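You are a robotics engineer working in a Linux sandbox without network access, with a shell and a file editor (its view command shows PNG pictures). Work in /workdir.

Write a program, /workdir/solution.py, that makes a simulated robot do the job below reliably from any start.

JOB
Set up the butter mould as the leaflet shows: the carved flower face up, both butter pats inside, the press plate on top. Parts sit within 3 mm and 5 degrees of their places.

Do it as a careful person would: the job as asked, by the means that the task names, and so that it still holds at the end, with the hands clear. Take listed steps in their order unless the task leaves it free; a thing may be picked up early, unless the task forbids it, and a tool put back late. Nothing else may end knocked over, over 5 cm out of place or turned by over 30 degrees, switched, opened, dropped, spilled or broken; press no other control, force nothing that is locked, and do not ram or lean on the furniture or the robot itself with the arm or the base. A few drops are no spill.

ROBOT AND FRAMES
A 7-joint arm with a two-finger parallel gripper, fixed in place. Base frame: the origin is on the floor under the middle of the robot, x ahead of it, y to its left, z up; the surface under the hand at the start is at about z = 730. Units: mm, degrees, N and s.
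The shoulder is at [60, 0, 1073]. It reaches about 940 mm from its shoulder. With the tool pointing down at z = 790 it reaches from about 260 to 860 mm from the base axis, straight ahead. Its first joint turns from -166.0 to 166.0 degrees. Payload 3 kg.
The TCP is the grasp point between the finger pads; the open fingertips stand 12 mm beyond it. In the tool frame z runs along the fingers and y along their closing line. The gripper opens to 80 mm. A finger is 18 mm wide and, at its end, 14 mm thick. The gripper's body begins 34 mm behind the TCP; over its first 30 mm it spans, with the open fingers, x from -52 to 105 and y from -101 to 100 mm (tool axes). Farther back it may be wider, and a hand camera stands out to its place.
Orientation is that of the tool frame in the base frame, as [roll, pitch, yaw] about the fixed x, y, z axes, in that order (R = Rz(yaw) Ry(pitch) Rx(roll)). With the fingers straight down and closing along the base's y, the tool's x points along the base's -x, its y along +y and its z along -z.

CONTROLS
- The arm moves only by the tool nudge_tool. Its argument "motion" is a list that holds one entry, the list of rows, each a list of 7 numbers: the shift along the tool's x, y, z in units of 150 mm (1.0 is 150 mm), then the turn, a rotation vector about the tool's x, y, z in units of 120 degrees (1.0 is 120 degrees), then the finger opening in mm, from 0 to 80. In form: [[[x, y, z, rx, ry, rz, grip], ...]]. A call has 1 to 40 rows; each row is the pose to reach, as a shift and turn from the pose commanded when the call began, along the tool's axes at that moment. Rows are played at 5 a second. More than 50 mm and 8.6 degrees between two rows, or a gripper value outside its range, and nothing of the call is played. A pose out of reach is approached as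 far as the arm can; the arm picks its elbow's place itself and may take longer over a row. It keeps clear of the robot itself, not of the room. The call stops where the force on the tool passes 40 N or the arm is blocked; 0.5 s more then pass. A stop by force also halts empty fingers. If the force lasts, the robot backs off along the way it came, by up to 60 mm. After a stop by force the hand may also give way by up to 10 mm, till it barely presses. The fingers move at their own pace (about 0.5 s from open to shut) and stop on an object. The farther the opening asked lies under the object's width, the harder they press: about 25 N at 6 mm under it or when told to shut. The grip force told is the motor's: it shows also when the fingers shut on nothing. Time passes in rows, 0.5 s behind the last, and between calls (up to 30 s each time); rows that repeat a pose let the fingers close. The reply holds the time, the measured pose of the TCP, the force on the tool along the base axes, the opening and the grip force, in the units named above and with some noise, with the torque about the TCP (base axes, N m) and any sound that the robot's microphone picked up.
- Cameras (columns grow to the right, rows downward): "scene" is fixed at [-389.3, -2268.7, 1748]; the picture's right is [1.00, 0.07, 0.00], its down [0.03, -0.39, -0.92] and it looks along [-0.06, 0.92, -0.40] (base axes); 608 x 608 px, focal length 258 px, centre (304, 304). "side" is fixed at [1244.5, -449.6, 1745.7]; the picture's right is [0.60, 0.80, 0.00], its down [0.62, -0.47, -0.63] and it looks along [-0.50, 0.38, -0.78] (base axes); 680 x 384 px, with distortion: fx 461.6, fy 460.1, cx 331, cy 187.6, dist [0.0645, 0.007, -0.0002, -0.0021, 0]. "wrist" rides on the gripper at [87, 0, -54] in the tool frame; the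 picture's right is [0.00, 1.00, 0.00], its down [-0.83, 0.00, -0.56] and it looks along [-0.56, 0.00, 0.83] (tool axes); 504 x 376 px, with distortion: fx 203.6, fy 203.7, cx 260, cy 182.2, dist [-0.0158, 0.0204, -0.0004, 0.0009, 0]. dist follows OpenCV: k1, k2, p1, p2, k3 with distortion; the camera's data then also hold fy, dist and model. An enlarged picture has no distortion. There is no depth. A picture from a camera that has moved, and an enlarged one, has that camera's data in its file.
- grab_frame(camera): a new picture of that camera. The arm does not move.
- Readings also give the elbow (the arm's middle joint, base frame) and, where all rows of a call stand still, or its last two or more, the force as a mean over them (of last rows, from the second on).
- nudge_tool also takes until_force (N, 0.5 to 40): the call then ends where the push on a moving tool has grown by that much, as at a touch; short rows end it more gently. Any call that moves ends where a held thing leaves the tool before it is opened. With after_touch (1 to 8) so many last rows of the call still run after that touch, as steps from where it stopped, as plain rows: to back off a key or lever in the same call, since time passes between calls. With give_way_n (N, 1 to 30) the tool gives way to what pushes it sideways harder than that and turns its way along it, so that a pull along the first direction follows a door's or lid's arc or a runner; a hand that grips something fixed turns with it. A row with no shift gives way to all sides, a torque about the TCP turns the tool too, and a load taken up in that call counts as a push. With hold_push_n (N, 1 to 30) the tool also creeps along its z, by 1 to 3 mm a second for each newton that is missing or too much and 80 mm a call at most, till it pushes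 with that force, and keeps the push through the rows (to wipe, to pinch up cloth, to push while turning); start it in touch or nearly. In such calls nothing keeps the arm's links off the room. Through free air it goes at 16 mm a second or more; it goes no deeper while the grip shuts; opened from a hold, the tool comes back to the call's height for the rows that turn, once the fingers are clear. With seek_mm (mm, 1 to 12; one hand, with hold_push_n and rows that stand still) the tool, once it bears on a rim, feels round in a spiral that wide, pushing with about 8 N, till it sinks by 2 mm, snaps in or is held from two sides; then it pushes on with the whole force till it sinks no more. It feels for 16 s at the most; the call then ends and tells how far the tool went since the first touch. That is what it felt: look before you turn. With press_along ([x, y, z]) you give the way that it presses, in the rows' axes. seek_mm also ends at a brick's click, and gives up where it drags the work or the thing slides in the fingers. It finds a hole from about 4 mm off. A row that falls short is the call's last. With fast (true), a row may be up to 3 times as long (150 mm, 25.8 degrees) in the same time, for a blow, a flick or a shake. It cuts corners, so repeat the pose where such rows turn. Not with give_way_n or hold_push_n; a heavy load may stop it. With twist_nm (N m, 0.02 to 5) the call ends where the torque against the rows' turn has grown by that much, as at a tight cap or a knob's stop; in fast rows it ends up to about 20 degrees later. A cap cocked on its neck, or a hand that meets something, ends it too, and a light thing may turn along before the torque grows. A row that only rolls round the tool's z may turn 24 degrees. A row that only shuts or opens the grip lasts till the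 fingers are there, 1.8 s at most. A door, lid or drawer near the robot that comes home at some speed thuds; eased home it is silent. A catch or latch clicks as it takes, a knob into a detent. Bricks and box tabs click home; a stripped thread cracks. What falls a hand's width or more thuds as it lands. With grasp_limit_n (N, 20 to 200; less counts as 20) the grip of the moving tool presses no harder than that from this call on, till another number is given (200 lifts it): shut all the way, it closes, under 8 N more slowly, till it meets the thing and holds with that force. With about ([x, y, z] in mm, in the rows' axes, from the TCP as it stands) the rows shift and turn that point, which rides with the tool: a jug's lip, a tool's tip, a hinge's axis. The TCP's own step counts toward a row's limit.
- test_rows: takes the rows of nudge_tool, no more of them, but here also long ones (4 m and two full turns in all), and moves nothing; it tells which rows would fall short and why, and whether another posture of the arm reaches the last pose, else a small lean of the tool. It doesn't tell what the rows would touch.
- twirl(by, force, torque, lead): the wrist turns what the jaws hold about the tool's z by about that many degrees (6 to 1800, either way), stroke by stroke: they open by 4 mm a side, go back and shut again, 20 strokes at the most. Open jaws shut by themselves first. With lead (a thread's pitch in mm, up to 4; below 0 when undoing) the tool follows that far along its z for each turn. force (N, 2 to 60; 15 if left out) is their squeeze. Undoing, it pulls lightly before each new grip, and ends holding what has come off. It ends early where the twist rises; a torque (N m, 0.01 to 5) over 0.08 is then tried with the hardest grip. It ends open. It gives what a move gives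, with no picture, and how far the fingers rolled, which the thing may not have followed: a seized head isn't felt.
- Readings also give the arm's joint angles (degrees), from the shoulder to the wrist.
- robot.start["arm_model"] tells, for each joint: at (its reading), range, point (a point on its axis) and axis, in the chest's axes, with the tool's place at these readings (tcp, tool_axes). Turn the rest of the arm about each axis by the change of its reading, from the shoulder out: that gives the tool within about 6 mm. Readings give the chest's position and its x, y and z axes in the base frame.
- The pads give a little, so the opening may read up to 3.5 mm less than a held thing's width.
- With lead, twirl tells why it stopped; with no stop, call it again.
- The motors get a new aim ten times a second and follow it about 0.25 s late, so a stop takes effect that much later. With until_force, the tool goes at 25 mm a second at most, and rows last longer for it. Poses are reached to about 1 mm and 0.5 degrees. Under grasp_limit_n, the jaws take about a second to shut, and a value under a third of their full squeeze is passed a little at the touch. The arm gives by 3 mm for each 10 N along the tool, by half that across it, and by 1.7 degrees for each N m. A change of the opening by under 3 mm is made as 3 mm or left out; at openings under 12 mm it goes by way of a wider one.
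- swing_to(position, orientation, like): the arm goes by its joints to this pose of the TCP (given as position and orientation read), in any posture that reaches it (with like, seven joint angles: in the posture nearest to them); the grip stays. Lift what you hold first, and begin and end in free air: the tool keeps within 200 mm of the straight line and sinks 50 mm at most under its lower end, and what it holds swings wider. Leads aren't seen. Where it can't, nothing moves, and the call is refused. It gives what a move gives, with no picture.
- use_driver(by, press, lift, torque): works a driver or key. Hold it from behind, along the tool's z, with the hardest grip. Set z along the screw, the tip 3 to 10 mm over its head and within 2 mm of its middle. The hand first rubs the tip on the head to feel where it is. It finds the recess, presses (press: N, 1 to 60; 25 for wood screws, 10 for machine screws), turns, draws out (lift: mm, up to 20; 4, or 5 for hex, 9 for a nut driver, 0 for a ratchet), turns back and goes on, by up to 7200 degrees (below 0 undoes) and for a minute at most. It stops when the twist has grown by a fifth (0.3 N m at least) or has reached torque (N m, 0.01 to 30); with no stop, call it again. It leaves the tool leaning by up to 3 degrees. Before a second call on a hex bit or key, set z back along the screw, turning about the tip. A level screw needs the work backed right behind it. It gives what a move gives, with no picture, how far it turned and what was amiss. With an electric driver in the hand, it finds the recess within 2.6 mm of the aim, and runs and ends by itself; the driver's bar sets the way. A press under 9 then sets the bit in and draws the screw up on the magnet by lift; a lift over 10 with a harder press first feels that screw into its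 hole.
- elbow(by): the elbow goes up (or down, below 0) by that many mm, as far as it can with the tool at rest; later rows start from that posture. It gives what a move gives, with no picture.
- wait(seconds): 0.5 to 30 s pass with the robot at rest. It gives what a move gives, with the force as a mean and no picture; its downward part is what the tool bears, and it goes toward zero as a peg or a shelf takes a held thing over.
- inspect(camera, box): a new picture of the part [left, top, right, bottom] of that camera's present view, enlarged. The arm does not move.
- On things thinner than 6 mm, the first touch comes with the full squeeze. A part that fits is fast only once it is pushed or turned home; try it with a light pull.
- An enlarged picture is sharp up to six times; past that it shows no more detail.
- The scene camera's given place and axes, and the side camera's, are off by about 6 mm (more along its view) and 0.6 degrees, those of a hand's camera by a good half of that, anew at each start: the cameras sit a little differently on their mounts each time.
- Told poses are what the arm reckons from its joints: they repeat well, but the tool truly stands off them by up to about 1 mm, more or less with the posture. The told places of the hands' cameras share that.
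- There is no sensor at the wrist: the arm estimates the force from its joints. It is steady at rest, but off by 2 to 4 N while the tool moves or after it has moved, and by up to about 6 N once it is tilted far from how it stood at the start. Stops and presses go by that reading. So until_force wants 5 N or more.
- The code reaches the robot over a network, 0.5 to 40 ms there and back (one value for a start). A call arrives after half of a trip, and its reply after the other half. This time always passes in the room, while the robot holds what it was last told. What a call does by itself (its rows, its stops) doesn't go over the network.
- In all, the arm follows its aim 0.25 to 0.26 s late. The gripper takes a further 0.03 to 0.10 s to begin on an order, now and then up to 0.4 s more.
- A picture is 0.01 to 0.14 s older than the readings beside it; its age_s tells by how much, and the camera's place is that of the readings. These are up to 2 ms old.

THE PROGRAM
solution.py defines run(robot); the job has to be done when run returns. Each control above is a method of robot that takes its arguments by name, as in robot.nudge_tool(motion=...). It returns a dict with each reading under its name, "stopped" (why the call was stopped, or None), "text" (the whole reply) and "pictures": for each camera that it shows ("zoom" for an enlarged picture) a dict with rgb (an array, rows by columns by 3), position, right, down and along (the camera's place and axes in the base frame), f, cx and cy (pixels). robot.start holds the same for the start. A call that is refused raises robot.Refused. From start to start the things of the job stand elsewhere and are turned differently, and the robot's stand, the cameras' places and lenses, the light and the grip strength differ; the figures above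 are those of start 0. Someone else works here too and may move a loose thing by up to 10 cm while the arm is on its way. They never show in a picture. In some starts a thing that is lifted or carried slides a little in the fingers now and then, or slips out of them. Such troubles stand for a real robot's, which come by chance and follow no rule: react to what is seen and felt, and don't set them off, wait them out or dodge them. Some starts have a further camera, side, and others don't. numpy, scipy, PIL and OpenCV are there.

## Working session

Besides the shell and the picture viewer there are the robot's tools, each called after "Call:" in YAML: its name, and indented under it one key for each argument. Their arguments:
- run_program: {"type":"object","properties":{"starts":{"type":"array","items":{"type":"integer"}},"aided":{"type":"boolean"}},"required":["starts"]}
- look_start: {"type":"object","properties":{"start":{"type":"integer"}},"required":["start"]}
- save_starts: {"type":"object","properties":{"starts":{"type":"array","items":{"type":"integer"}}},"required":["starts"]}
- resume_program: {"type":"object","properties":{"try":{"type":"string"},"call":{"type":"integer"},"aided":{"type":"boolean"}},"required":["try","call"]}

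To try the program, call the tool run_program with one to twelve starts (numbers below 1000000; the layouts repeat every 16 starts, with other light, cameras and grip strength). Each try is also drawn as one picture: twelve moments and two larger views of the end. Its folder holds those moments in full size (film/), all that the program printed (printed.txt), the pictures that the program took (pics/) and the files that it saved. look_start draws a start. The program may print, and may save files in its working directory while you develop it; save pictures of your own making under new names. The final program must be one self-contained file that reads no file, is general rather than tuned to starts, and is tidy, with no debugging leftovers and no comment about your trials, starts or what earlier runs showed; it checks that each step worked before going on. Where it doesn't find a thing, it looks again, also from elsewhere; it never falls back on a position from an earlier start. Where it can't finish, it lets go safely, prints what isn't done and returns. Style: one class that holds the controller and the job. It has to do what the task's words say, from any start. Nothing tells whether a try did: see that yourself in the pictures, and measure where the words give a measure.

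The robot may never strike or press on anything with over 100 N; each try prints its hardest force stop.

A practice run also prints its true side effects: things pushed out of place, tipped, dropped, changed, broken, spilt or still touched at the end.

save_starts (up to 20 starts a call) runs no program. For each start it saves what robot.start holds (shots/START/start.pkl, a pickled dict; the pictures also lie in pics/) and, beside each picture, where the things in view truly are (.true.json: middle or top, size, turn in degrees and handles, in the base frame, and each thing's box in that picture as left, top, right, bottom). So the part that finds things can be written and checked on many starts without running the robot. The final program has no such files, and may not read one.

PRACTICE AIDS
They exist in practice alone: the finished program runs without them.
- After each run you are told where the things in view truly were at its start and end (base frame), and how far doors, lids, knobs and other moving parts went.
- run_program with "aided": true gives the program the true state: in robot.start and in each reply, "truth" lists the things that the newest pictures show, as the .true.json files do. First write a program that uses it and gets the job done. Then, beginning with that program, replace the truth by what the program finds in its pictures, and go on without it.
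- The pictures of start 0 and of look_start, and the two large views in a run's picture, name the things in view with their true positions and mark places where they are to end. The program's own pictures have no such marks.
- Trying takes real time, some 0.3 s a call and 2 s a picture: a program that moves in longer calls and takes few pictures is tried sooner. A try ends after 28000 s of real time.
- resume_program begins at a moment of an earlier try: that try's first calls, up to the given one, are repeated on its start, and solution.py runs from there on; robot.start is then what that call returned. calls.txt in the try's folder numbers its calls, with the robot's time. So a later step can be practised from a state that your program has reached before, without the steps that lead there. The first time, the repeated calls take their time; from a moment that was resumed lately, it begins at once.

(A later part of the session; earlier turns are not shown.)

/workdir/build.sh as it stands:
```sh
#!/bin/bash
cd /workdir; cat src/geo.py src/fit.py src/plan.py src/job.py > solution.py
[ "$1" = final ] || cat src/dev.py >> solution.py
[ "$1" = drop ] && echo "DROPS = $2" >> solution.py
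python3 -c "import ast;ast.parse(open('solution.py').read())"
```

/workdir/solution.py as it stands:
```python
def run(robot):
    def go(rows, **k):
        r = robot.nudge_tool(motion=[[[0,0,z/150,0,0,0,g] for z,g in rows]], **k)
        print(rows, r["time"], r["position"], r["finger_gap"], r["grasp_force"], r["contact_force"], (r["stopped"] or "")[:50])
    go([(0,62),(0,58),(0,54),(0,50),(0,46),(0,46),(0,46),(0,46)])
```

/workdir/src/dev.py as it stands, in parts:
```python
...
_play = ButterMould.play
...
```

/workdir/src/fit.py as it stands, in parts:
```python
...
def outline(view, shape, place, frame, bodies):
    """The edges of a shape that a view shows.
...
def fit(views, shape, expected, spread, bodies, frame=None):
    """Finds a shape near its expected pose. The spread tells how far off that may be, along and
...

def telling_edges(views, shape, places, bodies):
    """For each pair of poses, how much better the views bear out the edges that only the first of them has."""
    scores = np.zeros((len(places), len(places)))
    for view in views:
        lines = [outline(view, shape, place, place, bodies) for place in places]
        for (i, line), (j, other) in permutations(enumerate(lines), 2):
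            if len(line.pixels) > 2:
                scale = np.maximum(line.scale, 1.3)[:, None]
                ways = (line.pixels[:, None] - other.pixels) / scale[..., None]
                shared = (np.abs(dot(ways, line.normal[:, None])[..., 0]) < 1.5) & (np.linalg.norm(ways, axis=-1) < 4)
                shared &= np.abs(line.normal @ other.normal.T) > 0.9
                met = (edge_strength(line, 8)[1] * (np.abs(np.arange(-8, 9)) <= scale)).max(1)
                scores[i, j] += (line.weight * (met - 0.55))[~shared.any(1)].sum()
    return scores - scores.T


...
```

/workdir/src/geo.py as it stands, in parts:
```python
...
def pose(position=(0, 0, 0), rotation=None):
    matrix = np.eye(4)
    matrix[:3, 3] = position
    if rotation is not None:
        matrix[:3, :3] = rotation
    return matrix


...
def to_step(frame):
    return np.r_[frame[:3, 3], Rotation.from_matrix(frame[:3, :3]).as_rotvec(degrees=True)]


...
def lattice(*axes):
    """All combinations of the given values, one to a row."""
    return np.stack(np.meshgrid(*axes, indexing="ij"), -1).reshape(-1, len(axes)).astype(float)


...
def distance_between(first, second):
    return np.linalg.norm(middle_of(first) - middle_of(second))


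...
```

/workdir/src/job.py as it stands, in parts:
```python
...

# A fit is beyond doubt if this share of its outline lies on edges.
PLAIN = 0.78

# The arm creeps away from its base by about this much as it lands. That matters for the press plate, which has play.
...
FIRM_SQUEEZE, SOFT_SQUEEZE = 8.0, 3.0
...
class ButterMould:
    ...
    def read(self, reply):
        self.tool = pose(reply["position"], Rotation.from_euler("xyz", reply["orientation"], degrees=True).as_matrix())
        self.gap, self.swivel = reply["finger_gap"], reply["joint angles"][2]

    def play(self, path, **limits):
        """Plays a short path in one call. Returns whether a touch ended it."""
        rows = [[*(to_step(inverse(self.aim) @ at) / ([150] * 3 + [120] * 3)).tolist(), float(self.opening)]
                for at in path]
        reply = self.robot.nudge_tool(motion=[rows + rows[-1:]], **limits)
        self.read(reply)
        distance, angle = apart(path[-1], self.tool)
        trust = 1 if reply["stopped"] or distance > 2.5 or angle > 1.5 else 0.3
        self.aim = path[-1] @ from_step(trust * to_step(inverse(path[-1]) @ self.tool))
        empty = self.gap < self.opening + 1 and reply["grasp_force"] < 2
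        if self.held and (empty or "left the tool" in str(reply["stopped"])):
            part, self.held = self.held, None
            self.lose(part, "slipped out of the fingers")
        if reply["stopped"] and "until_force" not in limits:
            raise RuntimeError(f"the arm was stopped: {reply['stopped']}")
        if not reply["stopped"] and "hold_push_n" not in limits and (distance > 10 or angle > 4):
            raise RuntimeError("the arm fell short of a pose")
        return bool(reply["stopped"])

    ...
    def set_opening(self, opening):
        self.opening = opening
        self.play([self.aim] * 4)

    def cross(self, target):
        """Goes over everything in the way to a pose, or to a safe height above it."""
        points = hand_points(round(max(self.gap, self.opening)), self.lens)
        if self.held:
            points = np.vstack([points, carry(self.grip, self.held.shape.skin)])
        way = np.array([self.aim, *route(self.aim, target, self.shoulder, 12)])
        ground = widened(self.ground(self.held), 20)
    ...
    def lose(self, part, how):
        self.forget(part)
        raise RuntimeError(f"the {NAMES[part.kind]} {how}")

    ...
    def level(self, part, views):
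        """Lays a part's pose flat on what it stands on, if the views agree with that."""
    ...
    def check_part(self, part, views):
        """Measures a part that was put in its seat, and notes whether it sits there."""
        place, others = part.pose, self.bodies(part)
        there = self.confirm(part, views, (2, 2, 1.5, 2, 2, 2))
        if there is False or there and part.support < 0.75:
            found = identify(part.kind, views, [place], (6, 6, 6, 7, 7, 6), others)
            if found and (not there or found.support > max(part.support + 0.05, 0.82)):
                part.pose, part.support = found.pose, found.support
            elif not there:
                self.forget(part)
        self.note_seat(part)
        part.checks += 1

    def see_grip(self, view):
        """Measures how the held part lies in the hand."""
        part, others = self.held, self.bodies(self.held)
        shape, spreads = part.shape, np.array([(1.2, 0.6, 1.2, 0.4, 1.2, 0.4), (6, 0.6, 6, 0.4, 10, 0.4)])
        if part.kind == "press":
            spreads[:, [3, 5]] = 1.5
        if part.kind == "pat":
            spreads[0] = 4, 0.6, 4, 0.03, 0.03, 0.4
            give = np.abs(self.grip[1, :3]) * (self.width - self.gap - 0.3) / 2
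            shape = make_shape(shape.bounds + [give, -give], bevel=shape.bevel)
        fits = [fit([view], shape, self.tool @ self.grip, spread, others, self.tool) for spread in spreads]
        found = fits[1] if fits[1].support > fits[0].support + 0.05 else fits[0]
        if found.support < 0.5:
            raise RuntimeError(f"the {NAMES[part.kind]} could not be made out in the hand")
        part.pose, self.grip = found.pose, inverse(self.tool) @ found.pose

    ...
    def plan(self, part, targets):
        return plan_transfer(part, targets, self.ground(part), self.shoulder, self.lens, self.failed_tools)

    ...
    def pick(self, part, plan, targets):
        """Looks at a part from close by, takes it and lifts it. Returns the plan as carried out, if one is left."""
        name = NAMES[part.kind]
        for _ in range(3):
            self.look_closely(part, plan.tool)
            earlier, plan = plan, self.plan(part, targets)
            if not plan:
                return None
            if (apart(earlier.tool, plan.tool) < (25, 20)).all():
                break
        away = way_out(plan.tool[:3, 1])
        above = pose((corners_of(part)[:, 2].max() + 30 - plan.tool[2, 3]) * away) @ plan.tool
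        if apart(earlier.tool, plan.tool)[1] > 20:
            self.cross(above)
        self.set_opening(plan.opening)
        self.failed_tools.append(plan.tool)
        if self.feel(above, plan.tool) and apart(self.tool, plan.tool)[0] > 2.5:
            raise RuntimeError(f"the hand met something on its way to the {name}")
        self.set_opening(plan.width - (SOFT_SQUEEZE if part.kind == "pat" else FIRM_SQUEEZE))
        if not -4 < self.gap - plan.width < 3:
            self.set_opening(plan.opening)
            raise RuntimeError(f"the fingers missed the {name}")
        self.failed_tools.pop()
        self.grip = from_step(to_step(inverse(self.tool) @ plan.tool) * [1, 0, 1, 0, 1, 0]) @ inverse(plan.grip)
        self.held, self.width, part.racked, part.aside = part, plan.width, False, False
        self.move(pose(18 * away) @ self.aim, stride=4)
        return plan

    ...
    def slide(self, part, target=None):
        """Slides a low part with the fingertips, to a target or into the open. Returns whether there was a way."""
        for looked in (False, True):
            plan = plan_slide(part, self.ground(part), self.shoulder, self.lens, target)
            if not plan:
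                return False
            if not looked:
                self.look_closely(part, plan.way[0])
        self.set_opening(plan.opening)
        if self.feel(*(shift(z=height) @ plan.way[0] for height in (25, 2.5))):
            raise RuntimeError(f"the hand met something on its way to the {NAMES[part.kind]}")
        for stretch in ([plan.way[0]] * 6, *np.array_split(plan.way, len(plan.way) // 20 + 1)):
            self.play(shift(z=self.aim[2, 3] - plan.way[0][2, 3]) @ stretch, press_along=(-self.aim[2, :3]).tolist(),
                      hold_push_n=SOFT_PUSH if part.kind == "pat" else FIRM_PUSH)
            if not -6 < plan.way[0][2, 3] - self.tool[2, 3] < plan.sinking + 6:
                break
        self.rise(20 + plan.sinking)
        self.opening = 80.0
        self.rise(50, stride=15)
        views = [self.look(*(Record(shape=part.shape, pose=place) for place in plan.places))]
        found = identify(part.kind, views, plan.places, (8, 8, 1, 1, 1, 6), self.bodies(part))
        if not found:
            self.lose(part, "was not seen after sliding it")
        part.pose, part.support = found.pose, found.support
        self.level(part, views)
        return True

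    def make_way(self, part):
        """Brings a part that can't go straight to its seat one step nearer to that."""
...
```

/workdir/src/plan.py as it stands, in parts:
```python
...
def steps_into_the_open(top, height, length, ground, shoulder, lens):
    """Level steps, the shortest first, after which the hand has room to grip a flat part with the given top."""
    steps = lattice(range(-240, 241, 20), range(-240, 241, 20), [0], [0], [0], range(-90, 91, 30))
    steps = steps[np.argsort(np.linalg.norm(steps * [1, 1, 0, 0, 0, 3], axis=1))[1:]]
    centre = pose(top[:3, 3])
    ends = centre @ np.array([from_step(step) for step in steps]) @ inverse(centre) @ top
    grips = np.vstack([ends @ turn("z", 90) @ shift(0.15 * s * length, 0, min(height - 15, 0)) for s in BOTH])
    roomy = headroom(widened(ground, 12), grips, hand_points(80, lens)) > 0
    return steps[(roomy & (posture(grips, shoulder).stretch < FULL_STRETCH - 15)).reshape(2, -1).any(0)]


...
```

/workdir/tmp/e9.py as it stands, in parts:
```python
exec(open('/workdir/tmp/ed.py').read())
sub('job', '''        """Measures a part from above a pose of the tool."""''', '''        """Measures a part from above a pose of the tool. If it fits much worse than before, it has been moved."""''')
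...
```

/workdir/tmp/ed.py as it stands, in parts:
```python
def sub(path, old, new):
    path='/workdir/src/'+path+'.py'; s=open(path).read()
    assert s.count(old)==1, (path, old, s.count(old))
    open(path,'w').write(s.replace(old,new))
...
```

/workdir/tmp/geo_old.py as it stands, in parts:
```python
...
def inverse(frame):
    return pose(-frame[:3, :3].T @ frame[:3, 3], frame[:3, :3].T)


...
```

```bash
cd /workdir; cat tmp/ed.py; cat > tmp/e70.py <<'E'
exec(open('/workdir/tmp/ed.py').read())
sub('job','''    def play(self, path, **limits):
        """Plays a short path in one call. Returns whether a touch ended it."""
        rows = [[*(to_step(inverse(self.aim) @ at) / ([150] * 3 + [120] * 3)).tolist(), float(self.opening)]
                for at in path]
''','''    def play(self, path, gaps=(), **limits):
        """Plays a short path in one call, at first with the given finger gaps. Returns whether a touch ended it."""
        rows = [[*(to_step(inverse(self.aim) @ at) / ([150] * 3 + [120] * 3)).tolist(), float(gap)]
                for at, gap in zip(path, [*gaps, *[self.opening] * len(path)])]
''')
sub('job','''        self.opening = opening
        self.play([self.aim] * 4)
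''','''        self.opening = opening
        self.play([self.aim] * 4)

    def squeeze(self, opening):
        """Closes the fingers, over the last of the way in stages, so that they meet a part gently."""
        gaps = [opening + spare for spare in (16, 12, 8, 4) if opening + spare < self.gap - 3]
        self.opening = opening
        self.play([self.aim] * (len(gaps) + 4), gaps)
''')
sub('job','self.set_opening(plan.width - (SOFT_SQUEEZE','self.squeeze(plan.width - (SOFT_SQUEEZE')
sub('job','''# A fit is beyond doubt if this share of its outline lies on edges.
PLAIN = 0.78
''','''# A fit is beyond doubt if this share of its outline lies on edges, and it overrules a likelier one by this lead.
PLAIN, LEAD = 0.78, 0.12
''')
sub('job','max(part.support + 0.05, 0.82)','max(part.support + LEAD, 0.82)')
sub('job','''        """Measures how the held part lies in the hand."""
''','''        """Measures how the held part lies in the hand.

        A view tells little along its sight, least of a board seen edge-on, so a wide slip counts only if it shows.
        """
''')
sub('job','''        if part.kind == "press":
            spreads[:, [3, 5]] = 1.5
''','''        if part.kind == "end" and abs(self.grip[1, 0]) > 0.9:
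            spreads[0, [0, 4]] = 0.3
        if part.kind == "press":
            spreads[:, [3, 5]] = 1.5
''')
sub('job','''        fits = [fit([view], shape, self.tool @ self.grip, spread, others, self.tool) for spread in spreads]
        found = fits[1] if fits[1].support > fits[0].support + 0.05 else fits[0]
''','''        found, slipped = (fit([view], shape, self.tool @ self.grip, spread, others, self.tool) for spread in spreads)
        if slipped.support > found.support + LEAD and seen_shift(view, found, slipped.pose, others) > 3:
            found = slipped
''')
sub('fit','''def telling_edges(''','''def seen_shift(view, body, place, bodies):
    """How far a body's outline moves in a view, in mm at the most, if the body takes another pose."""
    line = outline(view, body.shape, body.pose, body.pose, bodies)
    return np.abs(line.slope @ to_step(inverse(body.pose) @ place) / line.scale).max(initial=0)


def telling_edges(''')
sub('job','''        """Slides a low part with the fingertips, to a target or into the open. Returns whether there was a way."""
''','''        """Slides a low part with the fingertips, to a target or into the open. Returns whether that was of use."""
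''')
sub('job','''            self.lose(part, "was not seen after sliding it")
        part.pose, part.support = found.pose, found.support
        self.level(part, views)
        return True
''','''            self.lose(part, "was not seen after sliding it")
        distance = distance_between(part, found)
        part.pose, part.support = found.pose, found.support
        self.level(part, views)
        return target is not None or distance > 4
''')
sub('plan','''    """Level steps, the shortest first, after which the hand has room to grip a flat part with the given top."""
    steps = lattice(range(-240, 241, 20), range(-240, 241, 20), [0], [0], [0], range(-90, 91, 30))
    steps = steps[np.argsort(np.linalg.norm(steps * [1, 1, 0, 0, 0, 3], axis=1))[1:]]
''','''    """Level steps, the shortest first, after which the hand has room to grip a flat part with the given top.

    None is a mere turn: friction lets fingertips turn a part only while it slides along.
    """
    steps = lattice(range(-240, 241, 20), range(-240, 241, 20), [0], [0], [0], range(-90, 91, 30))
    steps = steps[steps[:, :2].any(1)]
    steps = steps[np.argsort(np.linalg.norm(steps * [1, 1, 0, 0, 0, 3], axis=1))]
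''')
sub('dev','''def play(self, path, **limits):
    try:
        return _play(self, path, **limits)''','''def play(self, path, gaps=(), **limits):
    try:
        return _play(self, path, gaps, **limits)''')
E
python3 tmp/e70.py && ./build.sh && python3 -c "import ast;ast.parse(open('solution.py').read())"; awk 'length>120' src/job.py src/fit.py src/plan.py
```

```text
def sub(path, old, new):
    path='/workdir/src/'+path+'.py'; s=open(path).read()
    assert s.count(old)==1, (path, old, s.count(old))
    open(path,'w').write(s.replace(old,new))
def between(path, start, end, new):
    path='/workdir/src/'+path+'.py'; s=open(path).read()
    assert s.count(start)==1, (path, start, s.count(start))
    i=s.index(start); j=s.index(end,i+len(start)) if end else len(s)
    open(path,'w').write(s[:i]+new+s[j:])
```

Call:
run_program:
  starts: [4004,4005,4010,4002,4011,4014,4003,4001]

```text
start 4004: the program ran to its end; ended at 802 s after 444 calls; force stops 0; side effects: none; picture: runs/042_start4004/film.png
truly, at the start (base frame, mm): carved flower plate middle [850.0, -62.0, 747.0], turned 87.0 degrees; grooved side board middle [787.0, 395.0, 780.0], turned -90.0 degrees; dark end board middle [685.0, 458.0, 775.0], turned -90.0 degrees; red clamp middle [577.0, -64.0, 761.0], turned 129.0 degrees; butter pat middle [686.0, -130.0, 761.0], turned 83.0 degrees; grooved side board middle [843.0, 395.0, 780.0], turned -90.0 degrees; dark end board middle [685.0, 402.0, 775.0], turned -90.0 degrees; red clamp middle [681.0, -249.0, 761.0], turned -167.0 degrees; butter pat middle [755.0, -80.0, 761.0], turned -90.0 degrees; knobbed press plate middle [862.0, -220.0, 767.0], turned -82.0 degrees
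truly, at the end (base frame, mm): carved flower plate middle [750.0, 141.0, 777.0], turned 90.0 degrees; grooved side board middle [785.0, 141.0, 798.0], turned 90.0 degrees; dark end board middle [750.0, 200.0, 803.0], turned -90.0 degrees; red clamp middle [750.0, 225.0, 826.0], turned 90.0 degrees; butter pat middle [751.0, 115.0, 805.0], turned 90.0 degrees; grooved side board middle [716.0, 141.0, 798.0], turned -90.0 degrees; dark end board middle [750.0, 82.0, 803.0], turned -90.0 degrees; red clamp middle [751.0, 58.0, 826.0], turned -90.0 degrees; butter pat middle [750.0, 167.0, 805.0], turned -90.0 degrees; knobbed press plate middle [752.0, 141.0, 853.0], turned -90.0 degrees; butter mould sole middle [750.0, 140.0, 758.0], turned -90.0 degrees; blue work board middle [760.0, 140.0, 743.0], turned -90.0 degrees; butter mould leaflet middle [1023.0, 146.0, 863.0], turned -91.0 degrees
The butter mould is set up.
views 140 cpu 133

start 4005: the program ran to its end; ended at 896 s after 514 calls; force stops 0; side effects: none; picture: runs/042_start4005/film.png
truly, at the start (base frame, mm): carved flower plate middle [768.0, -222.0, 747.0], turned 93.0 degrees; grooved side board middle [687.0, 245.0, 780.0], turned -90.0 degrees; dark end board middle [585.0, 308.0, 775.0], turned -90.0 degrees; red clamp middle [567.0, -263.0, 766.0], turned -150.0 degrees; butter pat middle [470.0, -206.0, 751.0], turned -161.0 degrees; grooved side board middle [743.0, 245.0, 780.0], turned -90.0 degrees; dark end board middle [585.0, 252.0, 775.0], turned -90.0 degrees; red clamp middle [648.0, -298.0, 766.0], turned -32.0 degrees; butter pat middle [646.0, -188.0, 761.0], turned -4.0 degrees; knobbed press plate middle [787.0, -364.0, 767.0], turned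 15.0 degrees; checked napkin middle [572.0, 547.0, 752.0], its own corners [[527.0, 623.0, 746.0], [492.0, 493.0, 730.0], [648.0, 442.0, 730.0], [658.0, 576.0, 730.0]], 29% lying open
truly, at the end (base frame, mm): carved flower plate middle [650.0, -10.0, 777.0], turned -90.0 degrees; grooved side board middle [684.0, -9.0, 798.0], turned 90.0 degrees; dark end board middle [649.0, 50.0, 803.0], turned -90.0 degrees; red clamp middle [650.0, 74.0, 826.0], turned -90.0 degrees; butter pat middle [650.0, 16.0, 805.0], turned -90.0 degrees; grooved side board middle [615.0, -9.0, 798.0], turned -90.0 degrees; dark end board middle [649.0, -69.0, 803.0], turned -90.0 degrees; red clamp middle [650.0, -93.0, 826.0], turned -90.0 degrees; butter pat middle [650.0, -36.0, 805.0], turned -90.0 degrees; knobbed press plate middle [649.0, -8.0, 853.0], turned 90.0 degrees; butter mould sole middle [650.0, -10.0, 758.0], turned -90.0 degrees; blue work board middle [660.0, -10.0, 743.0], turned -90.0 degrees; butter mould leaflet middle [930.0, -43.0, 863.0], turned -92.0 degrees
Setback: the butter pat is no longer where it was.
The butter mould is set up.
views 154 cpu 158

start 4010: the program ran to its end; ended at 783 s after 450 calls; force stops 0; side effects: none; picture: runs/042_start4010/film.png
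truly, at the start (base frame, mm): carved flower plate middle [787.0, -18.0, 747.0], turned 88.0 degrees; grooved side board middle [687.0, 345.0, 780.0], turned -90.0 degrees; dark end board middle [585.0, 408.0, 775.0], turned -90.0 degrees; red clamp middle [597.0, -184.0, 766.0], turned 94.0 degrees; butter pat middle [524.0, -58.0, 761.0], turned 82.0 degrees; grooved side board middle [743.0, 345.0, 780.0], turned -90.0 degrees; dark end board middle [585.0, 352.0, 775.0], turned -90.0 degrees; red clamp middle [613.0, -300.0, 761.0], turned -171.0 degrees; butter pat middle [722.0, -161.0, 761.0], turned -1.0 degrees; knobbed press plate middle [732.0, -282.0, 767.0], turned 169.0 degrees
truly, at the end (base frame, mm): carved flower plate middle [650.0, 91.0, 777.0], turned 90.0 degrees; grooved side board middle [685.0, 91.0, 798.0], turned 90.0 degrees; dark end board middle [649.0, 150.0, 803.0], turned -90.0 degrees; red clamp middle [650.0, 174.0, 826.0], turned 90.0 degrees; butter pat middle [651.0, 64.0, 805.0], turned 90.0 degrees; grooved side board middle [616.0, 91.0, 798.0], turned -90.0 degrees; dark end board middle [649.0, 32.0, 803.0], turned -90.0 degrees; red clamp middle [650.0, 8.0, 826.0], turned -90.0 degrees; butter pat middle [651.0, 117.0, 805.0], turned 90.0 degrees; knobbed press plate middle [650.0, 92.0, 853.0], turned -90.0 degrees; butter mould sole middle [650.0, 90.0, 758.0], turned -90.0 degrees; blue work board middle [660.0, 90.0, 743.0], turned -90.0 degrees; butter mould leaflet middle [933.0, 91.0, 863.0], turned -90.0 degrees
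The butter mould is set up.
views 138 cpu 131

start 4002: the program ran to its end; ended at 762 s after 438 calls; force stops 0; side effects: none; picture: runs/042_start4002/film.png
truly, at the start (base frame, mm): carved flower plate middle [747.0, -197.0, 747.0], turned -19.0 degrees; grooved side board middle [687.0, 295.0, 780.0], turned -90.0 degrees; dark end board middle [585.0, 358.0, 775.0], turned -90.0 degrees; red clamp middle [600.0, -260.0, 766.0], turned -90.0 degrees; butter pat middle [527.0, -194.0, 761.0], turned 51.0 degrees; grooved side board middle [743.0, 295.0, 780.0], turned -90.0 degrees; dark end board middle [585.0, 302.0, 775.0], turned -90.0 degrees; red clamp middle [549.0, -352.0, 761.0], turned -10.0 degrees; butter pat middle [617.0, -164.0, 761.0], turned 17.0 degrees; knobbed press plate middle [730.0, -290.0, 767.0], turned 0.0 degrees; butter mould sole middle [650.0, 40.0, 758.0], turned -90.0 degrees; blue work board middle [660.0, 40.0, 743.0], turned -90.0 degrees
truly, at the end (base frame, mm): grooved side board middle [684.0, 40.0, 798.0], turned 90.0 degrees; dark end board middle [649.0, -19.0, 803.0], turned -90.0 degrees; red clamp middle [649.0, 124.0, 826.0], turned -90.0 degrees; butter pat middle [650.0, 14.0, 805.0], turned 90.0 degrees; grooved side board middle [615.0, 40.0, 798.0], turned -90.0 degrees; dark end board middle [649.0, 100.0, 803.0], turned -89.0 degrees; red clamp middle [650.0, -43.0, 826.0], turned 91.0 degrees; knobbed press plate middle [650.0, 41.0, 853.0], turned 91.0 degrees; butter mould sole middle [650.0, 40.0, 758.0], turned -90.0 degrees; blue work board middle [660.0, 40.0, 743.0], turned -90.0 degrees; butter mould leaflet middle [931.0, 11.0, 863.0], turned -92.0 degrees
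The butter mould is set up.
views 136 cpu 123

start 4011: the program ran to its end; ended at 802 s after 467 calls; force stops 0; side effects: none; picture: runs/042_start4011/film.png
truly, at the start (base frame, mm): carved flower plate middle [669.0, 515.0, 747.0], turned -55.0 degrees; grooved side board middle [312.0, 730.0, 780.0], turned -45.0 degrees; dark end board middle [196.0, 702.0, 775.0], turned -45.0 degrees; red clamp middle [581.0, 239.0, 761.0], turned 145.0 degrees; butter pat middle [537.0, 307.0, 761.0], turned -157.0 degrees; grooved side board middle [352.0, 769.0, 780.0], turned -45.0 degrees; dark end board middle [235.0, 663.0, 775.0], turned -45.0 degrees; red clamp middle [703.0, 213.0, 761.0], turned 172.0 degrees; butter pat middle [590.0, 375.0, 761.0], turned 121.0 degrees; knobbed press plate middle [781.0, 291.0, 766.0], turned -70.0 degrees; butter mould sole middle [466.0, 523.0, 758.0], turned -45.0 degrees
truly, at the end (base frame, mm): carved flower plate middle [466.0, 524.0, 777.0], turned -45.0 degrees; grooved side board middle [442.0, 500.0, 798.0], turned -45.0 degrees; dark end board middle [424.0, 565.0, 803.0], turned -45.0 degrees; red clamp middle [525.0, 466.0, 826.0], turned 135.0 degrees; butter pat middle [486.0, 506.0, 805.0], turned 135.0 degrees; grooved side board middle [491.0, 548.0, 798.0], turned 135.0 degrees; dark end board middle [508.0, 482.0, 803.0], turned -45.0 degrees; red clamp middle [407.0, 583.0, 826.0], turned 134.0 degrees; butter pat middle [447.0, 544.0, 805.0], turned 135.0 degrees; knobbed press plate middle [467.0, 525.0, 853.0], turned -45.0 degrees; butter mould sole middle [467.0, 524.0, 758.0], turned -45.0 degrees; blue work board middle [474.0, 531.0, 743.0], turned -45.0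 degrees; butter mould leaflet middle [682.0, 711.0, 863.0], turned -45.0 degrees
Setback: the butter pat does not sit in its place.
The butter mould is set up.
views 144 cpu 131

start 4014: the program ran to its end; ended at 851 s after 476 calls; force stops 1, the hardest at 40 N; side effects: none; picture: runs/042_start4014/film.png
truly, at the start (base frame, mm): carved flower plate middle [511.0, 657.0, 747.0], turned 138.0 degrees; grooved side board middle [242.0, 800.0, 780.0], turned -45.0 degrees; dark end board middle [125.0, 773.0, 775.0], turned -45.0 degrees; red clamp middle [573.0, 346.0, 766.0], turned -45.0 degrees; butter pat middle [466.0, 351.0, 761.0], turned 144.0 degrees; grooved side board middle [281.0, 840.0, 780.0], turned -45.0 degrees; dark end board middle [165.0, 733.0, 775.0], turned -45.0 degrees; red clamp middle [608.0, 311.0, 766.0], turned -45.0 degrees; butter pat middle [535.0, 465.0, 761.0], turned -70.0 degrees; knobbed press plate middle [764.0, 431.0, 767.0], turned -159.0 degrees; butter mould sole middle [396.0, 594.0, 758.0], turned -45.0 degrees; blue work board middle [403.0, 601.0, 743.0], turned -45.0 degrees
truly, at the end (base frame, mm): carved flower plate middle [395.0, 593.0, 777.0], turned 135.0 degrees; grooved side board middle [419.0, 618.0, 798.0], turned 135.0 degrees; dark end board middle [353.0, 636.0, 803.0], turned -45.0 degrees; red clamp middle [453.0, 535.0, 826.0], turned -45.0 degrees; butter pat middle [412.0, 575.0, 805.0], turned 135.0 degrees; grooved side board middle [370.0, 569.0, 798.0], turned -45.0 degrees; dark end board middle [436.0, 551.0, 803.0], turned -45.0 degrees; red clamp middle [336.0, 652.0, 826.0], turned -45.0 degrees; butter pat middle [376.0, 614.0, 805.0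], turned -45.0 degrees; knobbed press plate middle [394.0, 594.0, 853.0], turned -45.0 degrees; butter mould sole middle [395.0, 593.0, 758.0], turned -45.0 degrees; blue work board middle [403.0, 601.0, 743.0], turned -45.0 degrees; butter mould leaflet middle [604.0, 771.0, 863.0], turned -45.0 degrees
Setback: the arm was stopped: stopped in row 4: the force on the tool passed its limit at 40 N (the readings are from after the stop); the commanded pose is now the measured one.
Setback: the butter pat does not sit in its place.
The butter mould is set up.
views 151 cpu 138

start 4003: the program ran to its end; ended at 841 s after 476 calls; force stops 0; side effects: none; picture: runs/042_start4003/film.png
truly, at the start (base frame, mm): carved flower plate middle [682.0, 435.0, 747.0], turned -45.0 degrees; grooved side board middle [313.0, 730.0, 780.0], turned -45.0 degrees; dark end board middle [196.0, 702.0, 775.0], turned -45.0 degrees; red clamp middle [588.0, 320.0, 766.0], turned 40.0 degrees; butter pat middle [498.0, 266.0, 751.0], turned -145.0 degrees; grooved side board middle [352.0, 769.0, 780.0], turned -45.0 degrees; dark end board middle [235.0, 663.0, 775.0], turned -45.0 degrees; red clamp middle [679.0, 240.0, 766.0], turned -45.0 degrees; butter pat middle [626.0, 371.0, 761.0], turned -45.0 degrees; knobbed press plate middle [817.0, 378.0, 767.0], turned -49.0 degrees; butter mould sole middle [467.0, 523.0, 758.0], turned -45.0 degrees; blue work board middle [474.0, 530.0, 743.0], turned -45.0 degrees
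truly, at the end (base frame, mm): carved flower plate middle [467.0, 523.0, 777.0], turned 135.0 degrees; grooved side board middle [443.0, 499.0, 798.0], turned -45.0 degrees; dark end board middle [426.0, 565.0, 803.0], turned -45.0 degrees; red clamp middle [526.0, 465.0, 826.0], turned 135.0 degrees; butter pat middle [449.0, 542.0, 805.0], turned -45.0 degrees; grooved side board middle [492.0, 547.0, 798.0], turned 135.0 degrees; dark end board middle [510.0, 481.0, 803.0], turned -45.0 degrees; red clamp middle [408.0, 582.0, 826.0], turned -45.0 degrees; butter pat middle [486.0, 504.0, 805.0], turned -45.0 degrees; knobbed press plate middle [469.0, 523.0, 853.0], turned -45.0 degrees; butter mould sole middle [467.0, 523.0, 758.0], turned -45.0 degrees; blue work board middle [474.0, 530.0, 743.0], turned -45.0 degrees; butter mould leaflet middle [651.0, 713.0, 863.0], turned -44.0 degrees
Setback: the butter pat does not sit in its place.
The butter mould is set up.
views 150 cpu 132

start 4001: the program ran to its end; ended at 788 s after 443 calls; force stops 0; side effects: none; picture: runs/042_start4001/film.png
truly, at the start (base frame, mm): carved flower plate middle [647.0, 470.0, 747.0], turned -45.0 degrees; grooved side board middle [277.0, 765.0, 780.0], turned -45.0 degrees; dark end board middle [161.0, 738.0, 775.0], turned -45.0 degrees; red clamp middle [527.0, 257.0, 761.0], turned -111.0 degrees; butter pat middle [513.0, 377.0, 761.0], turned 130.0 degrees; grooved side board middle [317.0, 805.0, 780.0], turned -45.0 degrees; dark end board middle [200.0, 698.0, 775.0], turned -45.0 degrees; red clamp middle [717.0, 297.0, 761.0], turned 119.0 degrees; butter pat middle [558.0, 441.0, 761.0], turned -109.0 degrees; knobbed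 press plate middle [783.0, 399.0, 767.0], turned 167.0 degrees
truly, at the end (base frame, mm): carved flower plate middle [431.0, 559.0, 777.0], turned 135.0 degrees; grooved side board middle [407.0, 535.0, 798.0], turned -45.0 degrees; dark end board middle [390.0, 601.0, 803.0], turned -45.0 degrees; red clamp middle [373.0, 618.0, 826.0], turned -45.0 degrees; butter pat middle [412.0, 578.0, 805.0], turned 135.0 degrees; grooved side board middle [456.0, 583.0, 798.0], turned 135.0 degrees; dark end board middle [473.0, 518.0, 803.0], turned -45.0 degrees; red clamp middle [490.0, 501.0, 826.0], turned 135.0 degrees; butter pat middle [450.0, 541.0, 805.0], turned 135.0 degrees; knobbed press plate middle [433.0, 560.0, 853.0], turned 135.0 degrees; butter mould sole middle [431.0, 559.0, 758.0], turned -45.0 degrees; blue work board middle [438.0, 566.0, 743.0], turned -45.0 degrees; butter mould leaflet middle [656.0, 734.0, 863.0], turned -46.0 degrees
The butter mould is set up.
views 136 cpu 129
```

```bash
cd /workdir && ls && cp -r src old/src_042 && grep -n -B14 -A6 "passed its limit" runs/042_start4014/log.txt | cut -c1-260
```

```text
build.sh
old
pics
runs
shots
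solution.py
src
start0
tmp
132-   press [374.35 144.62  -0.86   0.05   0.1   65.84] seat=None racked=False
133-> advance flower t=87 call=57 cpu=87
134-< plan none
135-> make_way flower t=87 call=57 cpu=87
136-> carry_aside flower  t=87 call=57 cpu=87
137-< plan none
138-< carry_aside False
139-> slide flower t=87 call=57 cpu=87
140-    play 16 [ 37.48 131.97 102.39] err [-0.55 -0.44 -0.13] gap=80.0 g=0.1 F=[-1.9, -0.8, -2.5] str=666 J=[69, 58, -19, 71, 20, 40, -1] 
141-    play 6 u [ 37.2  131.32  68.7 ] err [ 0.17 -0.19  0.12] gap=80.0 g=0.1 F=[-0.4, -0.1, -1.2] str=669 J=[68, 61, -18, 69, 20, 37, -1] 
142-      fit#69 flower v [20] [  37.07  125.44    0.59   -0.28    0.49 -177.17] d [ 0.08  0.39  0.76 -0.3  -0.05  0.09] s=0.98 e=0.10 n=144
143-      fit#70 flower v [20] [  37.18  126.06   -0.19   -0.17   -0.02 -177.33] d [-0.13 -0.66  0.01 -0.01  0.   -0.16] s=0.99 e=0.36 n=110
144-    play 4 [ 37.13 131.39  68.8 ] err [ 0.02 -0.07  0.01] gap=50.0 g=0.0 F=[0.9, -0.9, -1.1] str=670 J=[68, 61, -18, 69, 20, 38, -1] 
145-    play 7 u [ 37.27 131.16  30.29] err [ 0.47 -0.27 -0.2 ] gap=50.0 g=0.0 F=[-1.1, 0.3, -0.8] str=676 J=[67, 66, -17, 66, 20, 36, 0] 
146:    play 6 p h [ 37.05 131.37  28.1 ] err [ 0.83 -0.07  2.  ] gap=50.0 g=0.1 F=[-0.1, 0.1, -1.1] str=676 J=[67, 66, -16, 66, 20, 35, 0] stopped in row 4: the force on the tool passed its limit at 
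147:! slide: RuntimeError('the arm was stopped: stopped in row 4: the force on the tool passed its limit at 40 N (the readings are from after the stop); the commanded pose is now the measured one')
148:! make_way: RuntimeError('the arm was stopped: stopped in row 4: the force on the tool passed its limit at 40 N (the readings are from after the stop); the commanded pose is now the measured one')
149:! advance: RuntimeError('the arm was stopped: stopped in row 4: the force on the tool passed its limit at 40 N (the readings are from after the stop); the commanded pose is now the measured one')
150:! build: RuntimeError('the arm was stopped: stopped in row 4: the force on the tool passed its limit at 40 N (the readings are from after the stop); the commanded pose is now the measured one')
151-> free_hand t=130 call=63 cpu=89
152-    play 4 [ 36.98 131.44  28.1 ] err [-0.07  0.07  0.02] gap=58.0 g=0.2 F=[-0.1, 0.5, -1.9] str=676 J=[67, 66, -16, 66, 20, 35, 0] 
153-    play 14 [ 36.45 132.   159.8 ] err [-0.48  0.8   0.44] gap=58.0 g=0.2 F=[0.4, -0.9, -2.7] str=664 J=[68, 52, -18, 72, 16, 44, 1] 
154-> build  t=136 call=65 cpu=89
155-> survey  t=136 call=65 cpu=89
156-    play 10 [-24.17 -42.39 290.39] err [ 0.4  -0.44  0.69] gap=80.0 g=0.0 F=[0.5, -0.3, -1.0] str=583 J=[92, 22, -33, 98, 14, 63, 64] 
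```

```bash
cd /workdir && wc -l src/*.py && cat build.sh && cat tmp/judge.py
```

```text
   135 src/dev.py
   456 src/fit.py
   260 src/geo.py
   868 src/job.py
   318 src/plan.py
   115 src/survey_dev.py
  2152 total
#!/bin/bash
cd /workdir; cat src/geo.py src/fit.py src/plan.py src/job.py > solution.py
[ "$1" = final ] || cat src/dev.py >> solution.py
[ "$1" = drop ] && echo "DROPS = $2" >> solution.py
python3 -c "import ast;ast.parse(open('solution.py').read())"
import sys,numpy as np
SEATS={'f':([(0,0)],777),'s':([(0,34),(0,-34)],798),'e':([(59.5,0),(-59.5,0)],803),'c':([(84,0),(-84,0)],826),'b':([(26.5,0),(-26.5,0)],805),'p':([(0,0)],853)}
def judge(line):
    name,*items=line.split(';'); sx,sy,sa=map(float,items[0].split()); r=np.exp(-1j*np.radians(sa)); worst=(0,''); ang=0; turns=[]
    for it in items[1:]:
        k,*v=it.split(); x,y,z,a=map(float,v); q=(x-sx+1j*(y-sy))*r
        d=min(np.hypot(abs(q-complex(*s)),z-SEATS[k][1]) for s in SEATS[k][0]); worst=max(worst,(round(float(d),1),k))
        ang=max(ang,abs((a-sa+90)%180-90))
        if k=='s': turns.append(abs((a-sa-(180 if q.imag>0 else 0)+180)%360-180)<5)
    print(name,'parts',len(items)-1,'worst mm',worst,'worst deg',ang,'grooves inward',all(turns))
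for l in sys.stdin:
    if l.strip(): judge(l.strip())
```

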